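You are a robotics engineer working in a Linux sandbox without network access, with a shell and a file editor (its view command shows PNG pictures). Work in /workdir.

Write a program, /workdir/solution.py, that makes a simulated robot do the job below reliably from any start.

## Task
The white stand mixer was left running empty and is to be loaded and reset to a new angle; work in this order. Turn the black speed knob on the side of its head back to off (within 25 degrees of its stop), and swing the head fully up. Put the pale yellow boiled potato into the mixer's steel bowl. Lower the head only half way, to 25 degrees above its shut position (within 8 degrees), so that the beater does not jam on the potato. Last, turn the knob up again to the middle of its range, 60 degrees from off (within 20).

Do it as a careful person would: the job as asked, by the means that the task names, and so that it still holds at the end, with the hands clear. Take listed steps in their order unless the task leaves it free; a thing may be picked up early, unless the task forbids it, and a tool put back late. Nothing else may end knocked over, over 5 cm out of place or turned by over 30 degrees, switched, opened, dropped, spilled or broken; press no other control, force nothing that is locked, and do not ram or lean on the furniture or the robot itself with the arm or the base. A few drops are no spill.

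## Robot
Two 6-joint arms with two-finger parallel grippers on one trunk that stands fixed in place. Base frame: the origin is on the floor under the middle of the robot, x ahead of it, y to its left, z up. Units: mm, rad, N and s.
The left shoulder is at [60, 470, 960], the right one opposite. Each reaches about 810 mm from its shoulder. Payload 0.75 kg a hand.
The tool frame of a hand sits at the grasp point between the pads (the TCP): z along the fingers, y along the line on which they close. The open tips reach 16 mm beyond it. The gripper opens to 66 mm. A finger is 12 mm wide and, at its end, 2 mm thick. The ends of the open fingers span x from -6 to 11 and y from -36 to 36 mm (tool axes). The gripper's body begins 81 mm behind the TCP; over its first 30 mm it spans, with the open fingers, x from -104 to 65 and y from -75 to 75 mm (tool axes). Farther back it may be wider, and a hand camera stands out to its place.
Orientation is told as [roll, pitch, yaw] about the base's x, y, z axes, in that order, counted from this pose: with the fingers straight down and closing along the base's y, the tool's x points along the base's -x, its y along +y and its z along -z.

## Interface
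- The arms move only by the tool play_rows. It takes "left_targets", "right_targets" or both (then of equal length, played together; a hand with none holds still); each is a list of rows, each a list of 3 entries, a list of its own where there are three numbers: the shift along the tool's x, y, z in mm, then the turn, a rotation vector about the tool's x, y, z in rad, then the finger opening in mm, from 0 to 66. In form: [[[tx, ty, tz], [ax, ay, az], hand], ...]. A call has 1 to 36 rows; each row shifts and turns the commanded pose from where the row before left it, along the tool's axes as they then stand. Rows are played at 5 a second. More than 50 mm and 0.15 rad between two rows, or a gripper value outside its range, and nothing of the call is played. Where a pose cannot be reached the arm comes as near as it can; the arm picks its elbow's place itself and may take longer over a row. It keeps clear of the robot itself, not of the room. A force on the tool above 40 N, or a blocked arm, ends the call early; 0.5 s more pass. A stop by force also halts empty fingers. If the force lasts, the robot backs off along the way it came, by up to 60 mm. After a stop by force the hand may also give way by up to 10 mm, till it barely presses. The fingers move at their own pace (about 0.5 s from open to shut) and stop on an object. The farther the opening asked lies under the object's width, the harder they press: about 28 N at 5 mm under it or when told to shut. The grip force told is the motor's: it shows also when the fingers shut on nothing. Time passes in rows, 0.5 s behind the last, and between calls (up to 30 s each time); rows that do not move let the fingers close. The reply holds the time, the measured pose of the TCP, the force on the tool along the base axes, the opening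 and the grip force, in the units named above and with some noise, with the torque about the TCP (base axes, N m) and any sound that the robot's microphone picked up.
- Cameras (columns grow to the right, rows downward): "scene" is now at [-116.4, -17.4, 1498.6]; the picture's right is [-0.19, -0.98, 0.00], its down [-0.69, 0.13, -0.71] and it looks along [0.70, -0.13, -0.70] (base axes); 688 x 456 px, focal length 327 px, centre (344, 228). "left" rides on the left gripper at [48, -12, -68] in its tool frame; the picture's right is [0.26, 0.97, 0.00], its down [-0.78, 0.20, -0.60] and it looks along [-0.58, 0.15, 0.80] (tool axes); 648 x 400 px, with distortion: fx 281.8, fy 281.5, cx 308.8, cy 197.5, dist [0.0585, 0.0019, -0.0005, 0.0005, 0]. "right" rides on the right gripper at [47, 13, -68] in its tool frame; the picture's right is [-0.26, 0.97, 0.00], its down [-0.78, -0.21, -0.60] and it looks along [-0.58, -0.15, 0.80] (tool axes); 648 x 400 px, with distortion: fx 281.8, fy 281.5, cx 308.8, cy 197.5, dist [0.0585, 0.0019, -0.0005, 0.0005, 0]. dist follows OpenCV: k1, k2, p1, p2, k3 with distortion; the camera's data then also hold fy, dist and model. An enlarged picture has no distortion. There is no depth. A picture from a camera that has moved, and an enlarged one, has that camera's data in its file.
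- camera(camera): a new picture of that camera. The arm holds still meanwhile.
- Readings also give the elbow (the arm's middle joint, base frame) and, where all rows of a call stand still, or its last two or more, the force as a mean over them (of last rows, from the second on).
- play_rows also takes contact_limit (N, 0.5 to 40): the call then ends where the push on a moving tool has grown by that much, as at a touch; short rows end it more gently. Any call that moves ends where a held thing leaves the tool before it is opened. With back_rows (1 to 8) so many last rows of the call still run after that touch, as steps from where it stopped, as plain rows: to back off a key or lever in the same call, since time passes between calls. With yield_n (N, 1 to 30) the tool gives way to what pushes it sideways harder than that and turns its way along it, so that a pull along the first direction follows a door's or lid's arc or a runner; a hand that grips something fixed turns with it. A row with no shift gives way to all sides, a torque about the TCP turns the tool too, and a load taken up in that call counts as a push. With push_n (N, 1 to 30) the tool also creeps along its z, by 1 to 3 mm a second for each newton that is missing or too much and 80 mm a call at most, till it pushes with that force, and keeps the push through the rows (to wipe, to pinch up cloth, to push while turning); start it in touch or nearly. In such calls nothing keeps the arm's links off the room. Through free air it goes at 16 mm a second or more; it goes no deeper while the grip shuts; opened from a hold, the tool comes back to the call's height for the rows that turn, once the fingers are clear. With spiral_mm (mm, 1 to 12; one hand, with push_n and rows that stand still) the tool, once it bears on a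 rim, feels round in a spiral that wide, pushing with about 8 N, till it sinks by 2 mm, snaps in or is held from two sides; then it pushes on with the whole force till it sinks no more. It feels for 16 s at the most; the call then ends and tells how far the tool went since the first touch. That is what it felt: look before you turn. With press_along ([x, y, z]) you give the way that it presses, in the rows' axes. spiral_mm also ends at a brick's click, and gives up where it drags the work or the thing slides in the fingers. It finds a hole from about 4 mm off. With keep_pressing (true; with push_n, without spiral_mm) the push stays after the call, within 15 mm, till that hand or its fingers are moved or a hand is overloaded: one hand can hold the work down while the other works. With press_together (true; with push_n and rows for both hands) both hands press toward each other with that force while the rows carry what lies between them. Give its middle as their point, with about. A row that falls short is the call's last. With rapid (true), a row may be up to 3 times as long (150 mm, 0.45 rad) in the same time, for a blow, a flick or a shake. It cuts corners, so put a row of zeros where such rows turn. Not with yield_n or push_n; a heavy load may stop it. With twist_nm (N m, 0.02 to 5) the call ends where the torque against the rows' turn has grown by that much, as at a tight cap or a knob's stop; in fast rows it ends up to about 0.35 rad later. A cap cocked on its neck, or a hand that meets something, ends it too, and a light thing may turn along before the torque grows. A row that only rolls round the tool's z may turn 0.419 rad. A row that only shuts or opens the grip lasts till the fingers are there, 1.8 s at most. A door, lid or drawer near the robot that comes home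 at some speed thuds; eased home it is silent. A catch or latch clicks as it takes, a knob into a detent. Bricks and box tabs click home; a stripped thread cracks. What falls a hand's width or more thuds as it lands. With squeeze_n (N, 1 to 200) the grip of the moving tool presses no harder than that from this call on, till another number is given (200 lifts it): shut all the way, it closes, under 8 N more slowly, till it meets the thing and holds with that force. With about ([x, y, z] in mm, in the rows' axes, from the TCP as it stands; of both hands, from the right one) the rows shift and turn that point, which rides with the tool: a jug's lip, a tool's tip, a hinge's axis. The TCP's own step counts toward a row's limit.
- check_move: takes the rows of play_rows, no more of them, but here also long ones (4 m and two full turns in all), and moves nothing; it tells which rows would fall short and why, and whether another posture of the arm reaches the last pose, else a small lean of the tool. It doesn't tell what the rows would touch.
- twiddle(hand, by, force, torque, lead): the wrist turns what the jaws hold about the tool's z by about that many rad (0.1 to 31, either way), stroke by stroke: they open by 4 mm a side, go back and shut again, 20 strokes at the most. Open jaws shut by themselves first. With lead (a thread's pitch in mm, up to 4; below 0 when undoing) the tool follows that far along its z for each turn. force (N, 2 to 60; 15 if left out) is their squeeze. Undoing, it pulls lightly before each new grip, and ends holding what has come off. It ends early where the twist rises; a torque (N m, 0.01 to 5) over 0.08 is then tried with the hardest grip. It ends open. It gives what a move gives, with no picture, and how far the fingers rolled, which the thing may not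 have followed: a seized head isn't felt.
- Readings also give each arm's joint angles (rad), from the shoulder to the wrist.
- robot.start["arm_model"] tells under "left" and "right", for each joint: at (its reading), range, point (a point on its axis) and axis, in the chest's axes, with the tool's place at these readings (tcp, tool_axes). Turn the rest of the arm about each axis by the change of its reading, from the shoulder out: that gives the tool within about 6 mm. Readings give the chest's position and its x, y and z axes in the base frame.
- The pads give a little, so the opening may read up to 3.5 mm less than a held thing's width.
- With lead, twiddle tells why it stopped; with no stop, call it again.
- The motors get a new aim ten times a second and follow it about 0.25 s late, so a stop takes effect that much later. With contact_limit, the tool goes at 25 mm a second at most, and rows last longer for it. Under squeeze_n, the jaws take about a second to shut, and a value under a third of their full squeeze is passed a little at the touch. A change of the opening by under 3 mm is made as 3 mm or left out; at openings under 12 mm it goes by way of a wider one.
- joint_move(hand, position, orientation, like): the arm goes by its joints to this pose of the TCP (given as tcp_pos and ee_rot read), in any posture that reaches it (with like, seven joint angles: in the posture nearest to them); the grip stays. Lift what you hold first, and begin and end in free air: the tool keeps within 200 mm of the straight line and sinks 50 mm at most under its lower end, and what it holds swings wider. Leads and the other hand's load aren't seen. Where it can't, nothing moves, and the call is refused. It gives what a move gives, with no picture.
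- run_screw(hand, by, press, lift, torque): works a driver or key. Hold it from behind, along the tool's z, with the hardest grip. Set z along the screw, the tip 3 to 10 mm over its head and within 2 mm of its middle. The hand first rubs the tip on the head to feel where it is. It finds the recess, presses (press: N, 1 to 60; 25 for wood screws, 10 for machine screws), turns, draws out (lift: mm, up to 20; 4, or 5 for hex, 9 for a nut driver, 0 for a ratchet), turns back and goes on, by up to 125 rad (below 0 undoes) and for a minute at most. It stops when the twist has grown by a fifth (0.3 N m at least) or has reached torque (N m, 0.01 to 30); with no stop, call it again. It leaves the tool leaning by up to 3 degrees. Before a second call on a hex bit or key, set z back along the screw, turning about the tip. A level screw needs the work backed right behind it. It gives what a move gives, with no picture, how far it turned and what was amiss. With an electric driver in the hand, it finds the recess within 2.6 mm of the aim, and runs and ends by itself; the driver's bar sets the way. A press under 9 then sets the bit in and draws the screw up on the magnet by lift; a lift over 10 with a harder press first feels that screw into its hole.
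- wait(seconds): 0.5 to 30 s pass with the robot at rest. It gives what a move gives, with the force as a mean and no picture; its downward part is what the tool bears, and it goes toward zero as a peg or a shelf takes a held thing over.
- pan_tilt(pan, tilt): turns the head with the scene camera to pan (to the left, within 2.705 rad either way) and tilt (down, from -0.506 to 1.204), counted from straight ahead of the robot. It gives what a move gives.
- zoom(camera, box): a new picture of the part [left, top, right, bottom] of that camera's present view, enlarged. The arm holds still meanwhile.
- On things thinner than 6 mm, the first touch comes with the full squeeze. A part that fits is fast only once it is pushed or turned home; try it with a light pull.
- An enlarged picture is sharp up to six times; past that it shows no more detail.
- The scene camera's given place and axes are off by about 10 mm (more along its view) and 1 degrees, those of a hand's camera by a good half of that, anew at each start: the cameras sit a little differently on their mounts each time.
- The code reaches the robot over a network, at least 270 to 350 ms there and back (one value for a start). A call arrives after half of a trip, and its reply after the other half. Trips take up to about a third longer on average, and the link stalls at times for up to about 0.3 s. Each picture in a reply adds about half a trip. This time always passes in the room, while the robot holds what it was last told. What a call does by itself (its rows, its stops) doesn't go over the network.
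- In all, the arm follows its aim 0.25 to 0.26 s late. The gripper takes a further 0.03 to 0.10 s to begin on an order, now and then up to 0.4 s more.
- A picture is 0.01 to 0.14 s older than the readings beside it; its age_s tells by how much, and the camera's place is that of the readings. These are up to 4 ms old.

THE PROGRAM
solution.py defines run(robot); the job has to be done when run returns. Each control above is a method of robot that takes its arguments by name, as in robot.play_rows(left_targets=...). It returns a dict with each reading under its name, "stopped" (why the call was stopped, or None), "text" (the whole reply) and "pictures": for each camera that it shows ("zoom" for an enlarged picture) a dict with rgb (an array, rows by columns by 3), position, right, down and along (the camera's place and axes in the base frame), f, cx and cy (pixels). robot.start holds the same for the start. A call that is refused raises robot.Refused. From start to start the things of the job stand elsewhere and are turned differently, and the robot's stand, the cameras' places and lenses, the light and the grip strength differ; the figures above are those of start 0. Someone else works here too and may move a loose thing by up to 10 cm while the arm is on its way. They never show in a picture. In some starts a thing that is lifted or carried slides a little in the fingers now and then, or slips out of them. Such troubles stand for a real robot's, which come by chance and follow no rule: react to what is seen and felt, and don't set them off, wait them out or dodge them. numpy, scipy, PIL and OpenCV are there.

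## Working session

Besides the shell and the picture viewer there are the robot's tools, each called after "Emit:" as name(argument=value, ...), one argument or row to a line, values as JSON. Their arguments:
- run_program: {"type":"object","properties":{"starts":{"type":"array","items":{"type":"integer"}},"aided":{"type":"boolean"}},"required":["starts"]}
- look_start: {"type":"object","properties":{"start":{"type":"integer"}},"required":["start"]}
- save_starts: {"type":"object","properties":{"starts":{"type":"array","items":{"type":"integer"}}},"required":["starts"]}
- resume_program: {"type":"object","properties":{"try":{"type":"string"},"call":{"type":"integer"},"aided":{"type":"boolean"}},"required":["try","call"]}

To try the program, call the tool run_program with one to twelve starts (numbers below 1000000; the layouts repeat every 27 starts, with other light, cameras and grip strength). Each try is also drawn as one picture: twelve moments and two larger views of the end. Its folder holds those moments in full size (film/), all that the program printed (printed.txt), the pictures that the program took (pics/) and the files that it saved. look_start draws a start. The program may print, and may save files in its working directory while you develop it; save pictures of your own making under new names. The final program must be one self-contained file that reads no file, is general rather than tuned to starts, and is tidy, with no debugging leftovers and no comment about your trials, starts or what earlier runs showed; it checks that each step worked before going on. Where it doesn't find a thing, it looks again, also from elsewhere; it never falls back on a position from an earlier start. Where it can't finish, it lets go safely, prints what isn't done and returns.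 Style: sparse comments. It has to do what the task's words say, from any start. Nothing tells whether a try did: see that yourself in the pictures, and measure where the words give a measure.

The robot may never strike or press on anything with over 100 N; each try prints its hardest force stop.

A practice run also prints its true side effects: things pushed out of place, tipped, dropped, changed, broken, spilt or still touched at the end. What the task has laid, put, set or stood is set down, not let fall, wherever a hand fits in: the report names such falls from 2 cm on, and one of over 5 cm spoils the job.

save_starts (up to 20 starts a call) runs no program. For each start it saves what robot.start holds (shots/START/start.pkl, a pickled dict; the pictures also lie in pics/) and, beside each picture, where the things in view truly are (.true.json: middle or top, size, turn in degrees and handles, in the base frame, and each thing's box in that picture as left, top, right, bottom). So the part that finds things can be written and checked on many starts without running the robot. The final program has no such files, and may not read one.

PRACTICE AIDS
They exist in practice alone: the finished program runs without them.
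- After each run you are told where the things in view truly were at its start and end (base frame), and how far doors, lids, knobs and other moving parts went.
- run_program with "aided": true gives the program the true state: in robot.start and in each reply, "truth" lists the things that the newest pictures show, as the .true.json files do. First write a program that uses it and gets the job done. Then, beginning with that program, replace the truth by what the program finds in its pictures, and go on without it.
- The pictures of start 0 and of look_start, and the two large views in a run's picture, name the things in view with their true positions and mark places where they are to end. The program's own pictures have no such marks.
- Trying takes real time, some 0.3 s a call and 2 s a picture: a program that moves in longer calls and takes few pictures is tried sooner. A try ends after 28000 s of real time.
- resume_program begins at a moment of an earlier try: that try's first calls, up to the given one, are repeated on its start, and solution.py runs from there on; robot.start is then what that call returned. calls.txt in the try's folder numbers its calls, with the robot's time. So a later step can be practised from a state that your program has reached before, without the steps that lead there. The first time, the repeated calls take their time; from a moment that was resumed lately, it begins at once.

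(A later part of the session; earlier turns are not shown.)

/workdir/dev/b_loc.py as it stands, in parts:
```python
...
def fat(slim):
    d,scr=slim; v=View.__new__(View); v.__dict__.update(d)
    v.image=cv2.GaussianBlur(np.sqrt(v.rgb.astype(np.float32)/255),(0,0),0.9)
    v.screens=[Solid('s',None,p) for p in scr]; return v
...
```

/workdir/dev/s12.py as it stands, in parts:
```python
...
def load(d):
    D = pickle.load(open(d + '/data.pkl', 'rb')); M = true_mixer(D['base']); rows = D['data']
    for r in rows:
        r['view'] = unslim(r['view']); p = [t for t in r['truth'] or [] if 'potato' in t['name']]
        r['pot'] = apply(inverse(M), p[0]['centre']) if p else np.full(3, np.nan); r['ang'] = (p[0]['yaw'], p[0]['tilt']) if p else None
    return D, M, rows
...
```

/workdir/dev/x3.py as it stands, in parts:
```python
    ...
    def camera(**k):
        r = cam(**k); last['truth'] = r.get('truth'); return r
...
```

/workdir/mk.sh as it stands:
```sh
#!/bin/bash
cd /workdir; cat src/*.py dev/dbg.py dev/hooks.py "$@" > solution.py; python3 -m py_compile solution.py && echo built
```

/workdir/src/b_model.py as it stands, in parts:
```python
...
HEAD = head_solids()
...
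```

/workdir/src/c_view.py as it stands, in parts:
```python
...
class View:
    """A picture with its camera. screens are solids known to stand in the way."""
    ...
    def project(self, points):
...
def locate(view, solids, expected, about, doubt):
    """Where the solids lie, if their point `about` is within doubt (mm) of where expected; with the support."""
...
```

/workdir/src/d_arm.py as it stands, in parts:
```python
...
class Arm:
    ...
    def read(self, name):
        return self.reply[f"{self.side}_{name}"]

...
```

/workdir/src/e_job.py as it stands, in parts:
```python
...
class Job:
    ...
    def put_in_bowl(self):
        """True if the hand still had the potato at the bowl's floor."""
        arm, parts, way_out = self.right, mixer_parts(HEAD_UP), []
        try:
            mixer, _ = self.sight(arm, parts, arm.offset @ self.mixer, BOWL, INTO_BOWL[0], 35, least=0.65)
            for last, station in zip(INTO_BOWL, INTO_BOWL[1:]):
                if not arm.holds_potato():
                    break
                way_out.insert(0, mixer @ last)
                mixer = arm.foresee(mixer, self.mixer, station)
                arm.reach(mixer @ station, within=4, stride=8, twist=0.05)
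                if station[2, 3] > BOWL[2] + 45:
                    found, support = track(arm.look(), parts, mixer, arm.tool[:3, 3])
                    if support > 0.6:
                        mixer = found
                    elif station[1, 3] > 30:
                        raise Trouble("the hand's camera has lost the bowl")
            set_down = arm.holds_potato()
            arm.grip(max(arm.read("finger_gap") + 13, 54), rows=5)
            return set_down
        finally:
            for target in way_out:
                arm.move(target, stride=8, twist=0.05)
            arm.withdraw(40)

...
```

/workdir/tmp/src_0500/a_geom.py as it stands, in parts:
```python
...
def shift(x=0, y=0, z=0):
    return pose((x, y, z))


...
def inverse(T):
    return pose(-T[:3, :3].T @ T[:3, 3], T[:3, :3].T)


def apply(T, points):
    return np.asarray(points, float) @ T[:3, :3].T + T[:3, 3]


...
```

Emit:
run_program(
  starts=[273,274,275,276,277,278,279,280,281,282,262,270],
)

```text
start 273: the program ran to its end; ended at 345 s after 167 calls; force stops 1, the hardest at 40 N; side effects: none; picture: runs/068_start273/film.png
truly, at the start (base frame, mm): stand mixer speed dial middle [504.0, -126.0, 1048.0], turned to 60.0 degrees (shut 0.0, open 120.0); stand mixer head middle [503.0, -22.0, 1046.0], turned to -0.0 degrees (shut 0.0, open 50.0); boiled potato middle [611.0, 301.0, 781.0], turned 102.0 degrees; mixer bowl middle [433.0, 22.0, 876.0], turned -135.0 degrees
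truly, at the end (base frame, mm): stand mixer speed dial middle [522.0, -144.0, 1063.0], turned to 60.1 degrees (shut 0.0, open 120.0); stand mixer head middle [525.0, -44.0, 1091.0], turned to 23.4 degrees (shut 0.0, open 50.0); boiled potato middle [448.0, 55.0, 829.0], turned -44.0 degrees; mixer bowl middle [433.0, 23.0, 876.0], turned -135.0 degrees; stand mixer beater middle [429.0, 52.0, 981.0], turned to 16486.1 degrees (shut 0.0, open 180.0); stand mixer middle [495.0, -14.0, 872.0], turned -135.0 degrees
truly, parts that move: stand mixer speed dial turns from 0 (shut) to 120 (open) degrees: 60 at the start, -0 to 61.4 on the way, 60.1 at the end; stand mixer head turns from 0 (shut) to 50 (open) degrees: -0 at the start, -0 to 50 on the way, 23.4 at the end; stand mixer beater turns from 0 (shut) to 180 (open) degrees: 6873 at the start, 6873 to 16486.1 on the way, 16486.1 at the end
  !! right t 109.9 stopped in row 3 (right hand): the force on the tool passed its limit at 40 N (the readings are from after the 
Done.

start 274: the program ran to its end; ended at 350 s after 164 calls; force stops 1, the hardest at 40 N; side effects: none; picture: runs/068_start274/film.png
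truly, at the start (base frame, mm): stand mixer speed dial middle [539.0, -161.0, 1048.0], turned to 60.0 degrees (shut 0.0, open 120.0); stand mixer head middle [538.0, -57.0, 1046.0], turned to -0.0 degrees (shut 0.0, open 50.0); boiled potato middle [690.0, 253.0, 781.0], turned -28.0 degrees; mixer bowl middle [468.0, -13.0, 876.0], turned -135.0 degrees
truly, at the end (base frame, mm): stand mixer speed dial middle [556.0, -178.0, 1063.0], turned to 60.1 degrees (shut 0.0, open 120.0); stand mixer head middle [559.0, -77.0, 1088.0], turned to 21.9 degrees (shut 0.0, open 50.0); boiled potato middle [503.0, 15.0, 829.0], turned -85.0 degrees; mixer bowl middle [468.0, -13.0, 876.0], turned -135.0 degrees; stand mixer beater middle [465.0, 16.0, 975.0], turned to 16849.6 degrees (shut 0.0, open 180.0); stand mixer middle [530.0, -50.0, 872.0], turned -135.0 degrees
truly, parts that move: stand mixer speed dial turns from 0 (shut) to 120 (open) degrees: 60 at the start, -0 to 61.4 on the way, 60.1 at the end; stand mixer head turns from 0 (shut) to 50 (open) degrees: -0 at the start, -0 to 49.8 on the way, 21.9 at the end; stand mixer beater turns from 0 (shut) to 180 (open) degrees: 7222.2 at the start, 7222.2 to 16849.6 on the way, 16849.6 at the end
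  !! right t 111.2 stopped in row 4 (right hand): the force on the tool passed its limit at 40 N (the readings are from after the 
Done.

start 275: the program ran to its end; ended at 315 s after 155 calls; force stops 0; side effects: none; picture: runs/068_start275/film.png
truly, at the start (base frame, mm): stand mixer speed dial middle [539.0, -232.0, 1048.0], turned to 60.0 degrees (shut 0.0, open 120.0); stand mixer head middle [538.0, -128.0, 1046.0], turned to -0.0 degrees (shut 0.0, open 50.0); boiled potato middle [713.0, 185.0, 781.0], turned -102.0 degrees; mixer bowl middle [468.0, -84.0, 876.0], turned -135.0 degrees
truly, at the end (base frame, mm): stand mixer speed dial middle [558.0, -251.0, 1063.0], turned to 60.1 degrees (shut 0.0, open 120.0); stand mixer head middle [561.0, -150.0, 1091.0], turned to 23.6 degrees (shut 0.0, open 50.0); boiled potato middle [506.0, -64.0, 829.0], turned 0.0 degrees; mixer bowl middle [468.0, -83.0, 876.0], turned -135.0 degrees; stand mixer beater middle [464.0, -54.0, 982.0], turned to 15758.8 degrees (shut 0.0, open 180.0); stand mixer middle [530.0, -120.0, 872.0], turned -135.0 degrees
truly, parts that move: stand mixer speed dial turns from 0 (shut) to 120 (open) degrees: 60 at the start, 0 to 61.4 on the way, 60.1 at the end; stand mixer head turns from 0 (shut) to 50 (open) degrees: -0 at the start, -0 to 50 on the way, 23.6 at the end; stand mixer beater turns from 0 (shut) to 180 (open) degrees: 6865.8 at the start, 6865.8 to 15758.8 on the way, 15758.8 at the end
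Trying to put the potato into the bowl: the potato is not where it was
Done.

start 276: the program ran to its end; ended at 312 s after 149 calls; force stops 0; side effects: none; picture: runs/068_start276/film.png
truly, at the start (base frame, mm): stand mixer speed dial middle [539.0, -232.0, 1048.0], turned to 60.0 degrees (shut 0.0, open 120.0); stand mixer head middle [538.0, -128.0, 1046.0], turned to -0.0 degrees (shut 0.0, open 50.0); boiled potato middle [682.0, 145.0, 781.0], turned 128.0 degrees; mixer bowl middle [468.0, -84.0, 876.0], turned -135.0 degrees
truly, at the end (base frame, mm): stand mixer speed dial middle [557.0, -250.0, 1063.0], turned to 60.3 degrees (shut 0.0, open 120.0); stand mixer head middle [560.0, -150.0, 1090.0], turned to 23.1 degrees (shut 0.0, open 50.0); boiled potato middle [504.0, -54.0, 830.0], turned 95.0 degrees; mixer bowl middle [468.0, -82.0, 876.0], turned -136.0 degrees; stand mixer beater middle [465.0, -54.0, 980.0], turned to 17535.4 degrees (shut 0.0, open 180.0); stand mixer middle [530.0, -120.0, 872.0], turned -135.0 degrees
truly, parts that move: stand mixer speed dial turns from 0 (shut) to 120 (open) degrees: 60 at the start, -0 to 60.7 on the way, 60.3 at the end; stand mixer head turns from 0 (shut) to 50 (open) degrees: -0 at the start, -0 to 50 on the way, 23.1 at the end; stand mixer beater turns from 0 (shut) to 180 (open) degrees: 6847.8 at the start, 6847.8 to 17535.4 on the way, 17535.4 at the end
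Done.

start 277: the program ran to its end; ended at 305 s after 149 calls; force stops 0; side effects: none; picture: runs/068_start277/film.png
truly, at the start (base frame, mm): stand mixer speed dial middle [539.0, -232.0, 1048.0], turned to 60.0 degrees (shut 0.0, open 120.0); stand mixer head middle [538.0, -128.0, 1046.0], turned to -0.0 degrees (shut 0.0, open 50.0); boiled potato middle [686.0, 219.0, 781.0], turned -106.0 degrees; mixer bowl middle [468.0, -84.0, 876.0], turned -135.0 degrees
truly, at the end (base frame, mm): stand mixer speed dial middle [557.0, -250.0, 1063.0], turned to 59.8 degrees (shut 0.0, open 120.0); stand mixer head middle [560.0, -149.0, 1090.0], turned to 23.0 degrees (shut 0.0, open 50.0); boiled potato middle [483.0, -56.0, 829.0], turned 179.0 degrees; mixer bowl middle [469.0, -82.0, 876.0], turned -133.0 degrees; stand mixer beater middle [465.0, -54.0, 979.0], turned to 17116.1 degrees (shut 0.0, open 180.0); stand mixer middle [530.0, -120.0, 872.0], turned -135.0 degrees
truly, parts that move: stand mixer speed dial turns from 0 (shut) to 120 (open) degrees: 60 at the start, -0 to 60 on the way, 59.8 at the end; stand mixer head turns from 0 (shut) to 50 (open) degrees: -0 at the start, -0 to 50 on the way, 23 at the end; stand mixer beater turns from 0 (shut) to 180 (open) degrees: 7308.6 at the start, 7308.6 to 17116.1 on the way, 17116.1 at the end
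Done.

start 278: the program ran to its end; ended at 313 s after 151 calls; force stops 0; side effects: none; picture: runs/068_start278/film.png
truly, at the start (base frame, mm): stand mixer speed dial middle [539.0, -232.0, 1048.0], turned to 60.0 degrees (shut 0.0, open 120.0); stand mixer head middle [538.0, -128.0, 1046.0], turned to -0.0 degrees (shut 0.0, open 50.0); boiled potato middle [654.0, 217.0, 781.0], turned -76.0 degrees; mixer bowl middle [468.0, -84.0, 876.0], turned -135.0 degrees
truly, at the end (base frame, mm): stand mixer speed dial middle [558.0, -251.0, 1063.0], turned to 60.2 degrees (shut 0.0, open 120.0); stand mixer head middle [561.0, -151.0, 1091.0], turned to 23.9 degrees (shut 0.0, open 50.0); boiled potato middle [506.0, -55.0, 830.0], turned -86.0 degrees; mixer bowl middle [469.0, -81.0, 876.0], turned -134.0 degrees; stand mixer beater middle [464.0, -54.0, 983.0], turned to 17609.2 degrees (shut 0.0, open 180.0); stand mixer middle [530.0, -120.0, 872.0], turned -135.0 degrees
truly, parts that move: stand mixer speed dial turns from 0 (shut) to 120 (open) degrees: 60 at the start, 0 to 60.9 on the way, 60.2 at the end; stand mixer head turns from 0 (shut) to 50 (open) degrees: -0 at the start, -0 to 50 on the way, 23.9 at the end; stand mixer beater turns from 0 (shut) to 180 (open) degrees: 7171.8 at the start, 7171.8 to 17609.2 on the way, 17609.2 at the end
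Done.

start 279: the program ran to its end; ended at 322 s after 154 calls; force stops 1, the hardest at 40 N; side effects: none; picture: runs/068_start279/film.png
truly, at the start (base frame, mm): stand mixer speed dial middle [539.0, -232.0, 1048.0], turned to 60.0 degrees (shut 0.0, open 120.0); stand mixer head middle [538.0, -128.0, 1046.0], turned to -0.0 degrees (shut 0.0, open 50.0); boiled potato middle [684.0, 209.0, 781.0], turned 170.0 degrees; mixer bowl middle [468.0, -84.0, 876.0], turned -135.0 degrees
truly, at the end (base frame, mm): stand mixer speed dial middle [558.0, -251.0, 1063.0], turned to 60.3 degrees (shut 0.0, open 120.0); stand mixer head middle [561.0, -151.0, 1091.0], turned to 24.0 degrees (shut 0.0, open 50.0); boiled potato middle [501.0, -48.0, 832.0], turned 82.0 degrees; mixer bowl middle [468.0, -84.0, 876.0], turned -135.0 degrees; stand mixer beater middle [465.0, -54.0, 983.0], turned to 16651.7 degrees (shut 0.0, open 180.0); stand mixer middle [530.0, -120.0, 872.0], turned -135.0 degrees
truly, parts that move: stand mixer speed dial turns from 0 (shut) to 120 (open) degrees: 60 at the start, -0 to 60.8 on the way, 60.3 at the end; stand mixer head turns from 0 (shut) to 50 (open) degrees: -0 at the start, -0 to 50 on the way, 24 at the end; stand mixer beater turns from 0 (shut) to 180 (open) degrees: 7369.8 at the start, 7369.8 to 16651.7 on the way, 16651.7 at the end
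  !! right t 72.1 stopped in row 3 (right hand): the force on the tool passed its limit at 40 N (the readings are from after the s
Trying to put the potato into the bowl: the potato is not where it was
Done.

start 280: the program ran to its end; ended at 330 s after 159 calls; force stops 1, the hardest at 40 N; side effects: none; picture: runs/068_start280/film.png
truly, at the start (base frame, mm): stand mixer speed dial middle [504.0, -196.0, 1048.0], turned to 60.0 degrees (shut 0.0, open 120.0); stand mixer head middle [503.0, -92.0, 1046.0], turned to -0.0 degrees (shut 0.0, open 50.0); boiled potato middle [564.0, 197.0, 781.0], turned 46.0 degrees; mixer bowl middle [433.0, -48.0, 876.0], turned -135.0 degrees
truly, at the end (base frame, mm): stand mixer speed dial middle [523.0, -215.0, 1063.0], turned to 60.3 degrees (shut 0.0, open 120.0); stand mixer head middle [526.0, -115.0, 1091.0], turned to 23.8 degrees (shut 0.0, open 50.0); boiled potato middle [454.0, -36.0, 829.0], turned 13.0 degrees; mixer bowl middle [433.0, -48.0, 876.0], turned -135.0 degrees; stand mixer beater middle [429.0, -19.0, 982.0], turned to 16356.4 degrees (shut 0.0, open 180.0); stand mixer middle [495.0, -85.0, 872.0], turned -135.0 degrees
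truly, parts that move: stand mixer speed dial turns from 0 (shut) to 120 (open) degrees: 60 at the start, -0 to 60.7 on the way, 60.3 at the end; stand mixer head turns from 0 (shut) to 50 (open) degrees: -0 at the start, -0 to 50 on the way, 23.8 at the end; stand mixer beater turns from 0 (shut) to 180 (open) degrees: 6955.8 at the start, 6955.8 to 16356.4 on the way, 16356.4 at the end
  !! right t 72.7 stopped in row 3 (right hand): the force on the tool passed its limit at 40 N (the readings are from after the s
Trying to put the potato into the bowl: the potato is not where it was
Done.

start 281: the program ran to its end; ended at 344 s after 170 calls; force stops 1, the hardest at 40 N; side effects: none; picture: runs/068_start281/film.png
truly, at the start (base frame, mm): stand mixer speed dial middle [539.0, -232.0, 1048.0], turned to 60.0 degrees (shut 0.0, open 120.0); stand mixer head middle [538.0, -128.0, 1046.0], turned to -0.0 degrees (shut 0.0, open 50.0); boiled potato middle [626.0, 182.0, 781.0], turned -24.0 degrees; mixer bowl middle [468.0, -84.0, 876.0], turned -135.0 degrees
truly, at the end (base frame, mm): stand mixer speed dial middle [558.0, -250.0, 1063.0], turned to 60.2 degrees (shut 0.0, open 120.0); stand mixer head middle [560.0, -150.0, 1090.0], turned to 23.4 degrees (shut 0.0, open 50.0); boiled potato middle [495.0, -51.0, 831.0], turned -113.0 degrees; mixer bowl middle [468.0, -84.0, 876.0], turned -135.0 degrees; stand mixer beater middle [465.0, -54.0, 981.0], turned to 16694.9 degrees (shut 0.0, open 180.0); stand mixer middle [530.0, -120.0, 872.0], turned -135.0 degrees
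truly, parts that move: stand mixer speed dial turns from 0 (shut) to 120 (open) degrees: 60 at the start, -0 to 60.3 on the way, 60.2 at the end; stand mixer head turns from 0 (shut) to 50 (open) degrees: -0 at the start, -0 to 50 on the way, 23.4 at the end; stand mixer beater turns from 0 (shut) to 180 (open) degrees: 6790.2 at the start, 6790.2 to 16694.9 on the way, 16694.9 at the end
  !! right t 112.4 stopped in row 3 (right hand): the force on the tool passed its limit at 40 N (the readings are from after the 
Done.

start 282: the program ran to its end; ended at 309 s after 152 calls; force stops 0; side effects: none; picture: runs/068_start282/film.png
truly, at the start (base frame, mm): stand mixer speed dial middle [539.0, -232.0, 1048.0], turned to 60.0 degrees (shut 0.0, open 120.0); stand mixer head middle [538.0, -128.0, 1046.0], turned to -0.0 degrees (shut 0.0, open 50.0); boiled potato middle [657.0, 183.0, 781.0], turned -155.0 degrees; mixer bowl middle [468.0, -84.0, 876.0], turned -135.0 degrees
truly, at the end (base frame, mm): stand mixer speed dial middle [558.0, -251.0, 1064.0], turned to 59.8 degrees (shut 0.0, open 120.0); stand mixer head middle [561.0, -151.0, 1092.0], turned to 24.1 degrees (shut 0.0, open 50.0); boiled potato middle [494.0, -61.0, 829.0], turned 68.0 degrees; mixer bowl middle [468.0, -84.0, 876.0], turned -135.0 degrees; stand mixer beater middle [464.0, -54.0, 984.0], turned to 15665.3 degrees (shut 0.0, open 180.0); stand mixer middle [530.0, -120.0, 872.0], turned -135.0 degrees
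truly, parts that move: stand mixer speed dial turns from 0 (shut) to 120 (open) degrees: 60 at the start, -0 to 62.5 on the way, 59.8 at the end; stand mixer head turns from 0 (shut) to 50 (open) degrees: -0 at the start, -0 to 50 on the way, 24.1 at the end; stand mixer beater turns from 0 (shut) to 180 (open) degrees: 6790.2 at the start, 6790.2 to 15665.3 on the way, 15665.3 at the end
Done.

start 262: the program ran to its end; ended at 343 s after 165 calls; force stops 0; side effects: none; picture: runs/068_start262/film.png
truly, at the start (base frame, mm): stand mixer speed dial middle [539.0, -161.0, 1048.0], turned to 60.0 degrees (shut 0.0, open 120.0); stand mixer head middle [538.0, -57.0, 1046.0], turned to -0.0 degrees (shut 0.0, open 50.0); boiled potato middle [637.0, 245.0, 781.0], turned 132.0 degrees; mixer bowl middle [468.0, -13.0, 876.0], turned -135.0 degrees
truly, at the end (base frame, mm): stand mixer speed dial middle [558.0, -180.0, 1063.0], turned to 60.2 degrees (shut 0.0, open 120.0); stand mixer head middle [561.0, -80.0, 1091.0], turned to 23.7 degrees (shut 0.0, open 50.0); boiled potato middle [504.0, 15.0, 830.0], turned 96.0 degrees; mixer bowl middle [468.0, -13.0, 876.0], turned -135.0 degrees; stand mixer beater middle [464.0, 16.0, 982.0], turned to 16172.9 degrees (shut 0.0, open 180.0); stand mixer middle [530.0, -50.0, 872.0], turned -135.0 degrees
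truly, parts that move: stand mixer speed dial turns from 0 (shut) to 120 (open) degrees: 60 at the start, 0 to 60.9 on the way, 60.2 at the end; stand mixer head turns from 0 (shut) to 50 (open) degrees: -0 at the start, -0 to 50 on the way, 23.7 at the end; stand mixer beater turns from 0 (shut) to 180 (open) degrees: 6703.8 at the start, 6703.8 to 16172.9 on the way, 16172.9 at the end
Done.

start 270: the program ran to its end; ended at 334 s after 169 calls; force stops 0; side effects: none; picture: runs/068_start270/film.png
truly, at the start (base frame, mm): stand mixer speed dial middle [574.0, -196.0, 1048.0], turned to 60.0 degrees (shut 0.0, open 120.0); stand mixer head middle [574.0, -92.0, 1046.0], turned to -0.0 degrees (shut 0.0, open 50.0); boiled potato middle [687.0, 229.0, 781.0], turned -178.0 degrees; mixer bowl middle [503.0, -48.0, 876.0], turned -135.0 degrees
truly, at the end (base frame, mm): stand mixer speed dial middle [592.0, -214.0, 1063.0], turned to 59.8 degrees (shut 0.0, open 120.0); stand mixer head middle [594.0, -113.0, 1088.0], turned to 21.9 degrees (shut 0.0, open 50.0); boiled potato middle [544.0, -23.0, 831.0], turned 52.0 degrees; mixer bowl middle [504.0, -49.0, 876.0], turned -137.0 degrees; stand mixer beater middle [500.0, -19.0, 975.0], turned to 16093.7 degrees (shut 0.0, open 180.0); stand mixer middle [566.0, -85.0, 872.0], turned -135.0 degrees
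truly, parts that move: stand mixer speed dial turns from 0 (shut) to 120 (open) degrees: 60 at the start, 0 to 62.6 on the way, 59.8 at the end; stand mixer head turns from 0 (shut) to 50 (open) degrees: -0 at the start, -0 to 50 on the way, 21.9 at the end; stand mixer beater turns from 0 (shut) to 180 (open) degrees: 6912.6 at the start, 6912.6 to 16093.7 on the way, 16093.7 at the end
Done.
```

```bash
cd /workdir; for d in runs/068_*; do echo -n "${d:14} "; awk '/== hand_over/{f=1;next} /== put_in_bowl/{if(f)print " |", $6,$7,$8; f=0} f{ if($2=="locate") printf "L%s ",$4; else if($2=="track") {s=$0; sub(/^[^[]*\[/,"",s); sub(/\].*/,"",s); gsub(/ +/,",",s); printf "%s(%s) ",$3,s} }' $d/full.txt; done; grep -h "set_knob" runs/068_*/full.txt | awk '{printf "%s ",$7}'
```

```text
262 L0.76 0.78(,1.4,-0.4,0.3) 0.76(,1.9,1.2,-0.1) 0.80(,0.5,-0.5,-0.2) 0.88(,1.2,-1.2,0.7) 0.88(0.8,0.5,0.6)  | F 31 True
270 L0.83 0.74(-1.1,-3.1,-1.2) 0.73(-3.9,-0.1,3.7) 0.78(-2.1,-4.2,0.4) 0.87(-0.6,-1.3,1.1) 0.96(,0.7,1.,-1.8)  | F 32 True
273 L0.84 0.89(-1.8,-0.9,1.4) 0.80(-1.8,0.1,2.5) 0.81(-0.6,-1.2,-0.7) 0.81(,0.5,-1.,1.2) 0.83(,0.3,0.2,-0.2)  | F 32 True
274 L0.79 0.81(-2.5,-2.,-1.9) 0.87(-0.3,-1.4,-1.1) 0.84(,0.9,-0.2,-0.5) 0.86(,0.5,-0.7,-0.3) 0.83(0.9,0.6,0.,)  | F 32 True
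275 L0.72 0.85(,2.1,-0.4,-0.4) 0.86(,0.4,-1.8,1.6) 0.86(-0.8,-2.6,0.1) 0.86(0.1,0.,0.,) 0.90(0.4,0.3,0.1)  | F 23 True
276 L0.72 0.81(,1.6,0.5,-0.6) 0.78(1.2,1.9,0.9) 0.83(,0.,-1.3,-0.6) 0.97(,1.,-1.1,0.4) 0.89(1.,0.8,1.2)  | F 22 True
277 L0.83 0.86(,1.1,-0.,-0.8) 0.88(,1.1,1.,-1.8) 0.89(,1.2,-0.,0.4) 0.96(,0.7,-1.1,0.,) 0.99(0.8,0.6,1.1)  | F 23 True
278 L0.81 0.85(-0.8,-0.4,-0.6) 0.77(-1.5,-1.5,0.1) 0.73(-0.,1.1,-0.2) 0.79(-0.6,-0.6,-0.2) 0.00(0.,0.,0.)  | F 20 True
279 L0.79 0.87(,1.4,0.3,-0.7) 0.88(,1.8,1.1,-1.8) 0.90(,1.,-0.1,-0.5) 0.88(,1.2,-1.,-0.9) 0.89(,0.5,-0.,2.5)  | F 23 True
280 L0.82 0.81(,1.1,1.8,-0.6) 0.85(,0.3,0.9,-1.9) 0.76(,0.4,-0.5,-1.7) 0.92(,1.5,-0.9,-0.9) 0.92(-0.2,-0.5,1.8)  | F 21 True
281 L0.76 0.82(,1.5,-0.8,-0.,) 0.86(-0.1,-1.3,-1.6) 0.88(,1.3,-0.3,-0.5) 0.98(,0.3,0.3,-0.6) 0.92(1.,0.6,1.,)  | F 25 True
282 L0.75 0.82(,0.7,-3.8,-1.4) 0.86(,1.9,0.8,-1.4) 0.89(,1.1,-0.6,-0.3) 0.96(,1.2,-0.7,-0.5) 0.91(0.9,0.6,0.7)  | F 21 True
22 23 17 20 19 24 16 20 16 16 16 17 16 18 15 17 16 17 15 17 17 20 15 17 
```

```bash
cd /workdir; sed -i 's/INTO_BOWL\[0\], 35, least=0.65)/INTO_BOWL[0], 35, least=0.6)/' src/e_job.py; ./mk.sh
```

```text
built
```

Emit:
run_program(
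  starts=[283,284,285,286,287,288,289,290,291,292,293,294],
)

```text
start 283: the program ran to its end; ended at 312 s after 153 calls; force stops 0; side effects: none; picture: runs/069_start283/film.png
truly, at the start (base frame, mm): stand mixer speed dial middle [539.0, -232.0, 1048.0], turned to 60.0 degrees (shut 0.0, open 120.0); stand mixer head middle [538.0, -128.0, 1046.0], turned to -0.0 degrees (shut 0.0, open 50.0); boiled potato middle [646.0, 221.0, 781.0], turned 53.0 degrees; mixer bowl middle [468.0, -84.0, 876.0], turned -135.0 degrees
truly, at the end (base frame, mm): stand mixer speed dial middle [557.0, -249.0, 1063.0], turned to 60.1 degrees (shut 0.0, open 120.0); stand mixer head middle [559.0, -149.0, 1089.0], turned to 22.2 degrees (shut 0.0, open 50.0); boiled potato middle [487.0, -82.0, 829.0], turned 11.0 degrees; mixer bowl middle [468.0, -83.0, 876.0], turned -135.0 degrees; stand mixer beater middle [465.0, -55.0, 976.0], turned to 16370.9 degrees (shut 0.0, open 180.0); stand mixer middle [530.0, -120.0, 872.0], turned -135.0 degrees
truly, parts that move: stand mixer speed dial turns from 0 (shut) to 120 (open) degrees: 60 at the start, -0 to 61.5 on the way, 60.1 at the end; stand mixer head turns from 0 (shut) to 50 (open) degrees: -0 at the start, -0 to 50 on the way, 22.2 at the end; stand mixer beater turns from 0 (shut) to 180 (open) degrees: 7071 at the start, 7071 to 16370.9 on the way, 16370.9 at the end
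Done.

start 284: the program ran to its end; ended at 332 s after 170 calls; force stops 1, the hardest at 40 N; side effects: none; picture: runs/069_start284/film.png
truly, at the start (base frame, mm): stand mixer speed dial middle [539.0, -161.0, 1048.0], turned to 60.0 degrees (shut 0.0, open 120.0); stand mixer head middle [538.0, -57.0, 1046.0], turned to -0.0 degrees (shut 0.0, open 50.0); boiled potato middle [689.0, 279.0, 781.0], turned -46.0 degrees; mixer bowl middle [468.0, -13.0, 876.0], turned -135.0 degrees
truly, at the end (base frame, mm): stand mixer speed dial middle [557.0, -179.0, 1063.0], turned to 59.9 degrees (shut 0.0, open 120.0); stand mixer head middle [560.0, -78.0, 1089.0], turned to 22.7 degrees (shut 0.0, open 50.0); boiled potato middle [504.0, 15.0, 830.0], turned -84.0 degrees; mixer bowl middle [468.0, -13.0, 876.0], turned -135.0 degrees; stand mixer beater middle [465.0, 16.0, 978.0], turned to 15535.7 degrees (shut 0.0, open 180.0); stand mixer middle [530.0, -50.0, 872.0], turned -135.0 degrees
truly, parts that move: stand mixer speed dial turns from 0 (shut) to 120 (open) degrees: 60 at the start, -0 to 62.4 on the way, 59.9 at the end; stand mixer head turns from 0 (shut) to 50 (open) degrees: -0 at the start, -0 to 50 on the way, 22.7 at the end; stand mixer beater turns from 0 (shut) to 180 (open) degrees: 6714.6 at the start, 6714.6 to 15535.7 on the way, 15535.7 at the end
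  !! right t 104.1 stopped in row 4 (right hand): the force on the tool passed its limit at 40 N (the readings are from after the 
Done.

start 285: the program ran to its end; ended at 369 s after 185 calls; force stops 2, the hardest at 40 N; side effects: none; picture: runs/069_start285/film.png
truly, at the start (base frame, mm): stand mixer speed dial middle [539.0, -161.0, 1048.0], turned to 60.0 degrees (shut 0.0, open 120.0); stand mixer head middle [538.0, -57.0, 1046.0], turned to -0.0 degrees (shut 0.0, open 50.0); boiled potato middle [633.0, 279.0, 781.0], turned 42.0 degrees; mixer bowl middle [468.0, -13.0, 876.0], turned -135.0 degrees
truly, at the end (base frame, mm): stand mixer speed dial middle [560.0, -182.0, 1064.0], turned to 60.0 degrees (shut 0.0, open 120.0); stand mixer head middle [564.0, -83.0, 1095.0], turned to 26.1 degrees (shut 0.0, open 50.0); boiled potato middle [486.0, -15.0, 829.0], turned 5.0 degrees; mixer bowl middle [468.0, -13.0, 876.0], turned -135.0 degrees; stand mixer beater middle [464.0, 16.0, 992.0], turned to 17364.5 degrees (shut 0.0, open 180.0); stand mixer middle [530.0, -50.0, 872.0], turned -135.0 degrees
truly, parts that move: stand mixer speed dial turns from 0 (shut) to 120 (open) degrees: 60 at the start, -0 to 61.8 on the way, 60 at the end; stand mixer head turns from 0 (shut) to 50 (open) degrees: -0 at the start, -0 to 50 on the way, 26.1 at the end; stand mixer beater turns from 0 (shut) to 180 (open) degrees: 6952.2 at the start, 6952.2 to 17364.5 on the way, 17364.5 at the end
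  !! right t 113.2 stopped in row 3 (right hand): the force on the tool passed its limit at 40 N (the readings are from after the 
  !! right t 285.4 stopped in row 6 (right hand): the force on the tool passed its limit at 40 N (the readings are from after the 
Done.

start 286: the program ran to its end; ended at 300 s after 150 calls; force stops 1, the hardest at 40 N; side effects: none; picture: runs/069_start286/film.png
truly, at the start (base frame, mm): stand mixer speed dial middle [504.0, -196.0, 1048.0], turned to 60.0 degrees (shut 0.0, open 120.0); stand mixer head middle [503.0, -92.0, 1046.0], turned to -0.0 degrees (shut 0.0, open 50.0); boiled potato middle [619.0, 236.0, 781.0], turned -23.0 degrees; mixer bowl middle [433.0, -48.0, 876.0], turned -135.0 degrees
truly, at the end (base frame, mm): stand mixer speed dial middle [521.0, -214.0, 1063.0], turned to 60.0 degrees (shut 0.0, open 120.0); stand mixer head middle [524.0, -113.0, 1089.0], turned to 22.4 degrees (shut 0.0, open 50.0); boiled potato middle [469.0, -21.0, 830.0], turned -84.0 degrees; mixer bowl middle [433.0, -48.0, 876.0], turned -135.0 degrees; stand mixer beater middle [429.0, -19.0, 977.0], turned to 16421.3 degrees (shut 0.0, open 180.0); stand mixer middle [495.0, -85.0, 872.0], turned -135.0 degrees
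truly, parts that move: stand mixer speed dial turns from 0 (shut) to 120 (open) degrees: 60 at the start, -0 to 61.6 on the way, 60 at the end; stand mixer head turns from 0 (shut) to 50 (open) degrees: -0 at the start, -0 to 50 on the way, 22.4 at the end; stand mixer beater turns from 0 (shut) to 180 (open) degrees: 7395 at the start, 7395 to 16421.3 on the way, 16421.3 at the end
  !! right t 74.9 stopped in row 3 (right hand): the force on the tool passed its limit at 40 N (the readings are from after the s
Done.

start 287: the program ran to its end; ended at 334 s after 167 calls; force stops 1, the hardest at 40 N; side effects: none; picture: runs/069_start287/film.png
truly, at the start (base frame, mm): stand mixer speed dial middle [539.0, -232.0, 1048.0], turned to 60.0 degrees (shut 0.0, open 120.0); stand mixer head middle [538.0, -128.0, 1046.0], turned to -0.0 degrees (shut 0.0, open 50.0); boiled potato middle [554.0, 130.0, 781.0], turned -135.0 degrees; mixer bowl middle [468.0, -84.0, 876.0], turned -135.0 degrees
truly, at the end (base frame, mm): stand mixer speed dial middle [558.0, -251.0, 1064.0], turned to 60.0 degrees (shut 0.0, open 120.0); stand mixer head middle [561.0, -151.0, 1092.0], turned to 24.1 degrees (shut 0.0, open 50.0); boiled potato middle [489.0, -66.0, 829.0], turned -143.0 degrees; mixer bowl middle [468.0, -84.0, 876.0], turned -135.0 degrees; stand mixer beater middle [464.0, -54.0, 984.0], turned to 17234.9 degrees (shut 0.0, open 180.0); stand mixer middle [530.0, -120.0, 872.0], turned -135.0 degrees
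truly, parts that move: stand mixer speed dial turns from 0 (shut) to 120 (open) degrees: 60 at the start, -0 to 61.9 on the way, 60 at the end; stand mixer head turns from 0 (shut) to 50 (open) degrees: -0 at the start, -0 to 50 on the way, 24.1 at the end; stand mixer beater turns from 0 (shut) to 180 (open) degrees: 7153.8 at the start, 7153.8 to 17234.9 on the way, 17234.9 at the end
  !! right t 111.0 stopped in row 4 (right hand): the force on the tool passed its limit at 40 N (the readings are from after the 
Done.

start 288: the program ran to its end; ended at 305 s after 154 calls; force stops 0; side effects: none; picture: runs/069_start288/film.png
truly, at the start (base frame, mm): stand mixer speed dial middle [539.0, -232.0, 1048.0], turned to 60.0 degrees (shut 0.0, open 120.0); stand mixer head middle [538.0, -128.0, 1046.0], turned to -0.0 degrees (shut 0.0, open 50.0); boiled potato middle [698.0, 183.0, 781.0], turned 151.0 degrees; mixer bowl middle [468.0, -84.0, 876.0], turned -135.0 degrees
truly, at the end (base frame, mm): stand mixer speed dial middle [557.0, -250.0, 1063.0], turned to 60.0 degrees (shut 0.0, open 120.0); stand mixer head middle [560.0, -150.0, 1090.0], turned to 23.1 degrees (shut 0.0, open 50.0); boiled potato middle [507.0, -63.0, 830.0], turned 75.0 degrees; mixer bowl middle [468.0, -84.0, 876.0], turned -135.0 degrees; stand mixer beater middle [464.0, -54.0, 980.0], turned to 16154.9 degrees (shut 0.0, open 180.0); stand mixer middle [530.0, -120.0, 872.0], turned -135.0 degrees
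truly, parts that move: stand mixer speed dial turns from 0 (shut) to 120 (open) degrees: 60 at the start, -0 to 61.6 on the way, 60 at the end; stand mixer head turns from 0 (shut) to 50 (open) degrees: -0 at the start, -0 to 50 on the way, 23.1 at the end; stand mixer beater turns from 0 (shut) to 180 (open) degrees: 7204.2 at the start, 7204.2 to 16154.9 on the way, 16154.9 at the end
Done.

start 289: the program ran to its end; ended at 342 s after 167 calls; force stops 0; side effects: none; picture: runs/069_start289/film.png
truly, at the start (base frame, mm): stand mixer speed dial middle [539.0, -161.0, 1048.0], turned to 60.0 degrees (shut 0.0, open 120.0); stand mixer head middle [538.0, -57.0, 1046.0], turned to -0.0 degrees (shut 0.0, open 50.0); boiled potato middle [637.0, 245.0, 781.0], turned 132.0 degrees; mixer bowl middle [468.0, -13.0, 876.0], turned -135.0 degrees
truly, at the end (base frame, mm): stand mixer speed dial middle [557.0, -179.0, 1063.0], turned to 59.8 degrees (shut 0.0, open 120.0); stand mixer head middle [559.0, -78.0, 1089.0], turned to 22.6 degrees (shut 0.0, open 50.0); boiled potato middle [506.0, 14.0, 830.0], turned 82.0 degrees; mixer bowl middle [468.0, -13.0, 876.0], turned -135.0 degrees; stand mixer beater middle [465.0, 16.0, 978.0], turned to 16547.3 degrees (shut 0.0, open 180.0); stand mixer middle [530.0, -50.0, 872.0], turned -135.0 degrees
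truly, parts that move: stand mixer speed dial turns from 0 (shut) to 120 (open) degrees: 60 at the start, -0 to 62.8 on the way, 59.8 at the end; stand mixer head turns from 0 (shut) to 50 (open) degrees: -0 at the start, -0 to 50 on the way, 22.6 at the end; stand mixer beater turns from 0 (shut) to 180 (open) degrees: 7261.8 at the start, 7261.8 to 16547.3 on the way, 16547.3 at the end
Done.

start 290: the program ran to its end; ended at 303 s after 151 calls; force stops 1, the hardest at 40 N; side effects: none; picture: runs/069_start290/film.png
truly, at the start (base frame, mm): stand mixer speed dial middle [539.0, -232.0, 1048.0], turned to 60.0 degrees (shut 0.0, open 120.0); stand mixer head middle [538.0, -128.0, 1046.0], turned to -0.0 degrees (shut 0.0, open 50.0); boiled potato middle [665.0, 216.0, 781.0], turned 12.0 degrees; mixer bowl middle [468.0, -84.0, 876.0], turned -135.0 degrees
truly, at the end (base frame, mm): stand mixer speed dial middle [560.0, -253.0, 1064.0], turned to 59.9 degrees (shut 0.0, open 120.0); stand mixer head middle [563.0, -153.0, 1094.0], turned to 25.8 degrees (shut 0.0, open 50.0); boiled potato middle [506.0, -56.0, 832.0], turned -128.0 degrees; mixer bowl middle [468.0, -83.0, 876.0], turned -135.0 degrees; stand mixer beater middle [464.0, -54.0, 990.0], turned to 16086.5 degrees (shut 0.0, open 180.0); stand mixer middle [530.0, -120.0, 872.0], turned -135.0 degrees
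truly, parts that move: stand mixer speed dial turns from 0 (shut) to 120 (open) degrees: 60 at the start, 0 to 62.1 on the way, 59.9 at the end; stand mixer head turns from 0 (shut) to 50 (open) degrees: -0 at the start, -0 to 50 on the way, 25.8 at the end; stand mixer beater turns from 0 (shut) to 180 (open) degrees: 7150.2 at the start, 7150.2 to 16086.5 on the way, 16086.5 at the end
  !! right t 73.0 stopped in row 5 (right hand): the force on the tool passed its limit at 40 N (the readings are from after the s
Done.

start 291: the program ran to its end; ended at 304 s after 144 calls; force stops 1, the hardest at 40 N; side effects: none; picture: runs/069_start291/film.png
truly, at the start (base frame, mm): stand mixer speed dial middle [504.0, -196.0, 1048.0], turned to 60.0 degrees (shut 0.0, open 120.0); stand mixer head middle [503.0, -92.0, 1046.0], turned to -0.0 degrees (shut 0.0, open 50.0); boiled potato middle [593.0, 243.0, 781.0], turned 75.0 degrees; mixer bowl middle [433.0, -48.0, 876.0], turned -135.0 degrees
truly, at the end (base frame, mm): stand mixer speed dial middle [523.0, -216.0, 1064.0], turned to 60.1 degrees (shut 0.0, open 120.0); stand mixer head middle [526.0, -116.0, 1092.0], turned to 24.3 degrees (shut 0.0, open 50.0); boiled potato middle [472.0, -27.0, 829.0], turned -180.0 degrees; mixer bowl middle [433.0, -47.0, 876.0], turned -135.0 degrees; stand mixer beater middle [429.0, -19.0, 985.0], turned to 16813.6 degrees (shut 0.0, open 180.0); stand mixer middle [495.0, -85.0, 872.0], turned -135.0 degrees
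truly, parts that move: stand mixer speed dial turns from 0 (shut) to 120 (open) degrees: 60 at the start, -0 to 61.4 on the way, 60.1 at the end; stand mixer head turns from 0 (shut) to 50 (open) degrees: -0 at the start, -0 to 50 on the way, 24.3 at the end; stand mixer beater turns from 0 (shut) to 180 (open) degrees: 6927 at the start, 6927 to 16813.6 on the way, 16813.6 at the end
  !! right t 73.9 stopped in row 3 (right hand): the force on the tool passed its limit at 40 N (the readings are from after the s
Done.

start 292: the program ran to its end; ended at 42 s after 27 calls; force stops 0; side effects: none; picture: runs/069_start292/film.png
truly, at the start (base frame, mm): stand mixer speed dial middle [574.0, -196.0, 1048.0], turned to 60.0 degrees (shut 0.0, open 120.0); stand mixer head middle [574.0, -92.0, 1046.0], turned to -0.0 degrees (shut 0.0, open 50.0); boiled potato middle [679.0, 195.0, 781.0], turned 48.0 degrees; mixer bowl middle [503.0, -48.0, 876.0], turned -135.0 degrees
truly, at the end (base frame, mm): stand mixer speed dial middle [574.0, -196.0, 1048.0], turned to 60.0 degrees (shut 0.0, open 120.0); stand mixer head middle [574.0, -92.0, 1046.0], turned to -0.0 degrees (shut 0.0, open 50.0); boiled potato middle [679.0, 195.0, 781.0], turned 48.0 degrees; mixer bowl middle [503.0, -48.0, 876.0], turned -135.0 degrees; stand mixer middle [566.0, -85.0, 872.0], turned -135.0 degrees; stand mixer beater middle [516.0, -35.0, 891.0], turned to 17795.4 degrees (shut 0.0, open 180.0)
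truly, parts that move: stand mixer speed dial turns from 0 (shut) to 120 (open) degrees: 60 at the start, 60 to 60 on the way, 60 at the end; stand mixer head turns from 0 (shut) to 50 (open) degrees: -0 at the start, -0 to -0 on the way, -0 at the end; stand mixer beater turns from 0 (shut) to 180 (open) degrees: 7117.8 at the start, 7117.8 to 17795.4 on the way, 17795.4 at the end
Trying to turn the knob off: the hand's camera does not find the mixer
Trying to turn the knob off: the hand's camera does not find the mixer
Trying to turn the knob off: the hand's camera does not find the mixer
Not done: turn the knob off, swing the head up, put the potato into the bowl, lower the head half way, turn the knob to its middle

start 293: the program ran to its end; ended at 312 s after 146 calls; force stops 0; side effects: none; picture: runs/069_start293/film.png
truly, at the start (base frame, mm): stand mixer speed dial middle [539.0, -232.0, 1048.0], turned to 60.0 degrees (shut 0.0, open 120.0); stand mixer head middle [538.0, -128.0, 1046.0], turned to -0.0 degrees (shut 0.0, open 50.0); boiled potato middle [649.0, 187.0, 781.0], turned 145.0 degrees; mixer bowl middle [468.0, -84.0, 876.0], turned -135.0 degrees
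truly, at the end (base frame, mm): stand mixer speed dial middle [558.0, -251.0, 1063.0], turned to 60.2 degrees (shut 0.0, open 120.0); stand mixer head middle [561.0, -150.0, 1091.0], turned to 23.6 degrees (shut 0.0, open 50.0); boiled potato middle [489.0, -48.0, 829.0], turned -10.0 degrees; mixer bowl middle [468.0, -84.0, 876.0], turned -135.0 degrees; stand mixer beater middle [465.0, -54.0, 982.0], turned to 16738.0 degrees (shut 0.0, open 180.0); stand mixer middle [530.0, -120.0, 872.0], turned -135.0 degrees
truly, parts that move: stand mixer speed dial turns from 0 (shut) to 120 (open) degrees: 60 at the start, -0 to 61.2 on the way, 60.2 at the end; stand mixer head turns from 0 (shut) to 50 (open) degrees: -0 at the start, -0 to 50 on the way, 23.6 at the end; stand mixer beater turns from 0 (shut) to 180 (open) degrees: 7038.6 at the start, 7038.6 to 16738 on the way, 16738 at the end
Done.

start 294: the program ran to its end; ended at 379 s after 187 calls; force stops 1, the hardest at 40 N; side effects: none; picture: runs/069_start294/film.png
truly, at the start (base frame, mm): stand mixer speed dial middle [539.0, -161.0, 1048.0], turned to 60.0 degrees (shut 0.0, open 120.0); stand mixer head middle [538.0, -57.0, 1046.0], turned to -0.0 degrees (shut 0.0, open 50.0); boiled potato middle [660.0, 199.0, 781.0], turned -129.0 degrees; mixer bowl middle [468.0, -13.0, 876.0], turned -135.0 degrees
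truly, at the end (base frame, mm): stand mixer speed dial middle [558.0, -180.0, 1063.0], turned to 59.9 degrees (shut 0.0, open 120.0); stand mixer head middle [561.0, -80.0, 1091.0], turned to 23.7 degrees (shut 0.0, open 50.0); boiled potato middle [503.0, 14.0, 830.0], turned 43.0 degrees; mixer bowl middle [468.0, -13.0, 876.0], turned -135.0 degrees; stand mixer beater middle [465.0, 16.0, 982.0], turned to 17368.0 degrees (shut 0.0, open 180.0); stand mixer middle [530.0, -50.0, 872.0], turned -135.0 degrees
truly, parts that move: stand mixer speed dial turns from 0 (shut) to 120 (open) degrees: 60 at the start, 0 to 62.4 on the way, 59.9 at the end; stand mixer head turns from 0 (shut) to 50 (open) degrees: -0 at the start, -0 to 50 on the way, 23.7 at the end; stand mixer beater turns from 0 (shut) to 180 (open) degrees: 7222.2 at the start, 7222.2 to 17368 on the way, 17368 at the end
  !! right t 108.9 stopped in row 9 (right hand): the force on the tool passed its limit at 40 N (the readings are from after the 
Done.
```

```bash
cd /workdir; cat runs/069_start292/full.txt | cut -c1-200
```

```text
 mount [-3.  -0.8 -4.4]
 mount [-0.   7.4  7.8]
 search 0.93 [ 682.2 -203.8  988.1]
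 #0 head sup 0.87 angle -1.4 [-1.5  0.1 -1.8  0.   0.  -0.5]
 #1 locate sup 0.40 [-45.4 -25.2  -2. ] [ 0.2  3.4 -0.5]
 #2 locate sup 0.37 [-41.7 -27.   12.8] [ 0.4 -1.9 -3.8]
 #3 locate sup 0.42 [-25.6 -47.9   3.9] [-2.1 -4.9 -0.9]
Trying to turn the knob off: the hand's camera does not find the mixer
 #4 locate sup 0.41 [-47.4 -30.5  -5.8] [ 1.8 -2.9 -2. ]
 #5 locate sup 0.39 [-40.9 -23.4  14.7] [ 0.1 -1.8 -3.1]
 #6 locate sup 0.41 [-42.2   0.3  -9.8] [ 3.6 -3.9 -2.6]
Trying to turn the knob off: the hand's camera does not find the mixer
 #7 locate sup 0.40 [-25.8 -33.3  -5.6] [ 0.9 -3.8 -2.8]
 #8 locate sup 0.39 [-40.7 -21.   16.4] [-0.3 -1.9 -2.9]
 #9 locate sup 0.40 [-26.8 -49.8  11.6] [ 1.   4.4 -3.9]
Trying to turn the knob off: the hand's camera does not find the mixer
Not done: turn the knob off, swing the head up, put the potato into the bowl, lower the head half way, turn the knob to its middle, see that the head has stayed
```

View /workdir/runs/069_start292/log.jpg

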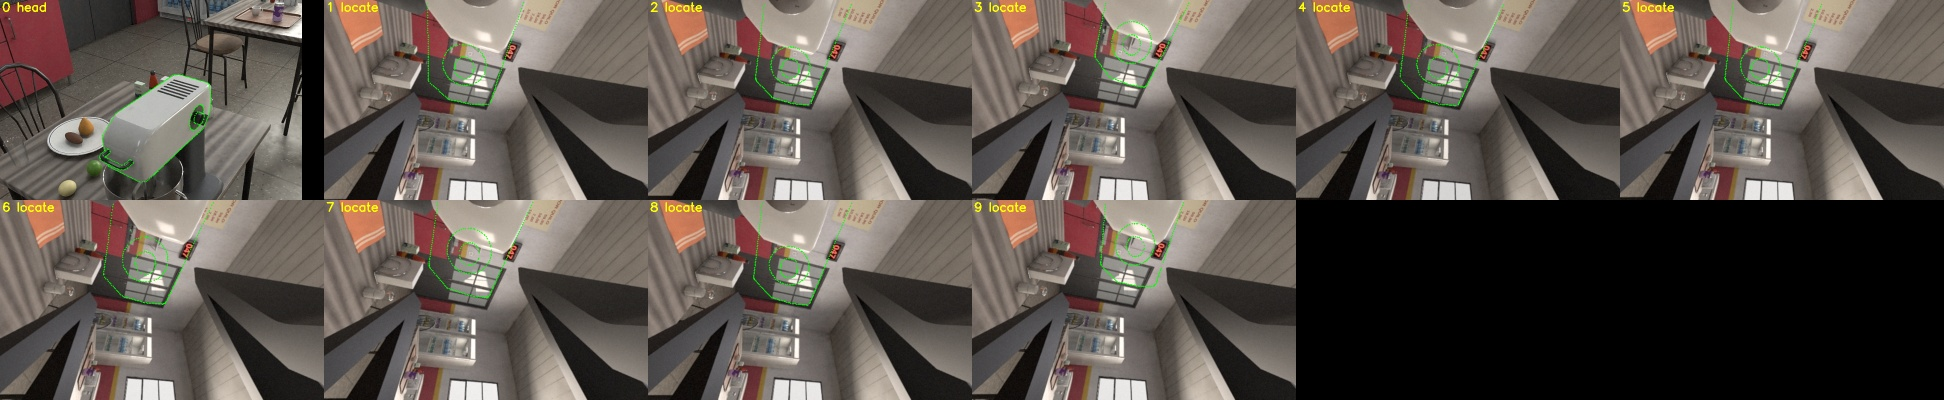

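```bash
cd /workdir; cat > dev/b_first.py <<'EOF'
exec(open('/workdir/dev/b_loc.py').read().split("if __name__")[0])
np.set_printoptions(precision=0,suppress=True,linewidth=200)
import collections
out=collections.defaultdict(list)
for f in sorted(glob.glob('/workdir/runs/*/rec.pkl')):
    if int(f.split('/')[-2][:3])<36: continue
    R=pickle.load(open(f,'rb')); n=0
    for r in R:
        if r[0]=='locate' and r[2] and r[5]==55 and r[6][1]>0.5:
            d=r[1][0]; v=View.__new__(View); v.__dict__.update(d)
            about=r[4]; kind=('knob' if about[0]<100 else 'handle')
            if kind=='knob': n+=1; kind+=str(min(n,2))
            else: kind+='_L' if apply(inverse(r[3]),v.eye)[1]<0 else '_R'
            e,t=apply(r[3],about),apply(r[6][0],about)
            out[kind].append(np.r_[v.project(e),v.project(t),(t-e)@v.camera[:3,:3],r[6][1]*100])
for k,a in out.items():
    a=np.array(a); print(k,len(a)); print(' mean',a.mean(0)); print(' std ',a.std(0)); print(' min ',a.min(0)); print(' max ',a.max(0))
R=pickle.load(open('/workdir/runs/069_start292/rec.pkl','rb'))
r=R[0]; view=fat(r[1])
for dx in (30,60):
    F,s=locate(view,HEAD,r[3]@shift(dx),r[4],55); print(apply(inverse(r[3])@F,r[4])-r[4],round(s,2),view.project(apply(F,r[4])))
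EOF
python3 dev/b_first.py
```

```text
knob1 117
 mean [307.  82. 312.  76.   4.  -1.  -4.  80.]
 std  [ 7.  7. 23. 37. 13. 18. 13.  5.]
 min  [286.  62. 253. -27. -31. -48. -29.  60.]
 max  [324.  99. 368. 167.  31.  50.  29.  92.]
handle_L 56
 mean [307.  86. 307.  99.  -1.   9.   2.  72.]
 std  [ 5.  7. 23. 24. 15. 13. 14.  5.]
 min  [295.  63. 267.  46. -25. -18. -29.  62.]
 max  [318.  96. 374. 172.  40.  52.  38.  88.]
handle_R 236
 mean [303.  57. 301.  57.  -2.   0.   1.  74.]
 std  [ 7.  8. 23. 17. 15.  8.  8.  6.]
 min  [284.  33. 225.   9. -47. -20. -19.  52.]
 max  [323.  76. 369.  89.  43.  14.  16.  86.]
knob2 106
 mean [307.  78. 309.  78.   1.  -0.   0.  82.]
 std  [ 7.  8.  8. 10.  2.  3.  2.  5.]
 min  [288.  61. 288.  55.  -5.  -8.  -4.  71.]
 max  [324.  97. 327. 108.   8.   7.   7.  91.]
[ 70. -10.  -9.] 0.85 [313. -75.]
[ 70. -10.  -9.] 0.85 [313. -75.]
```

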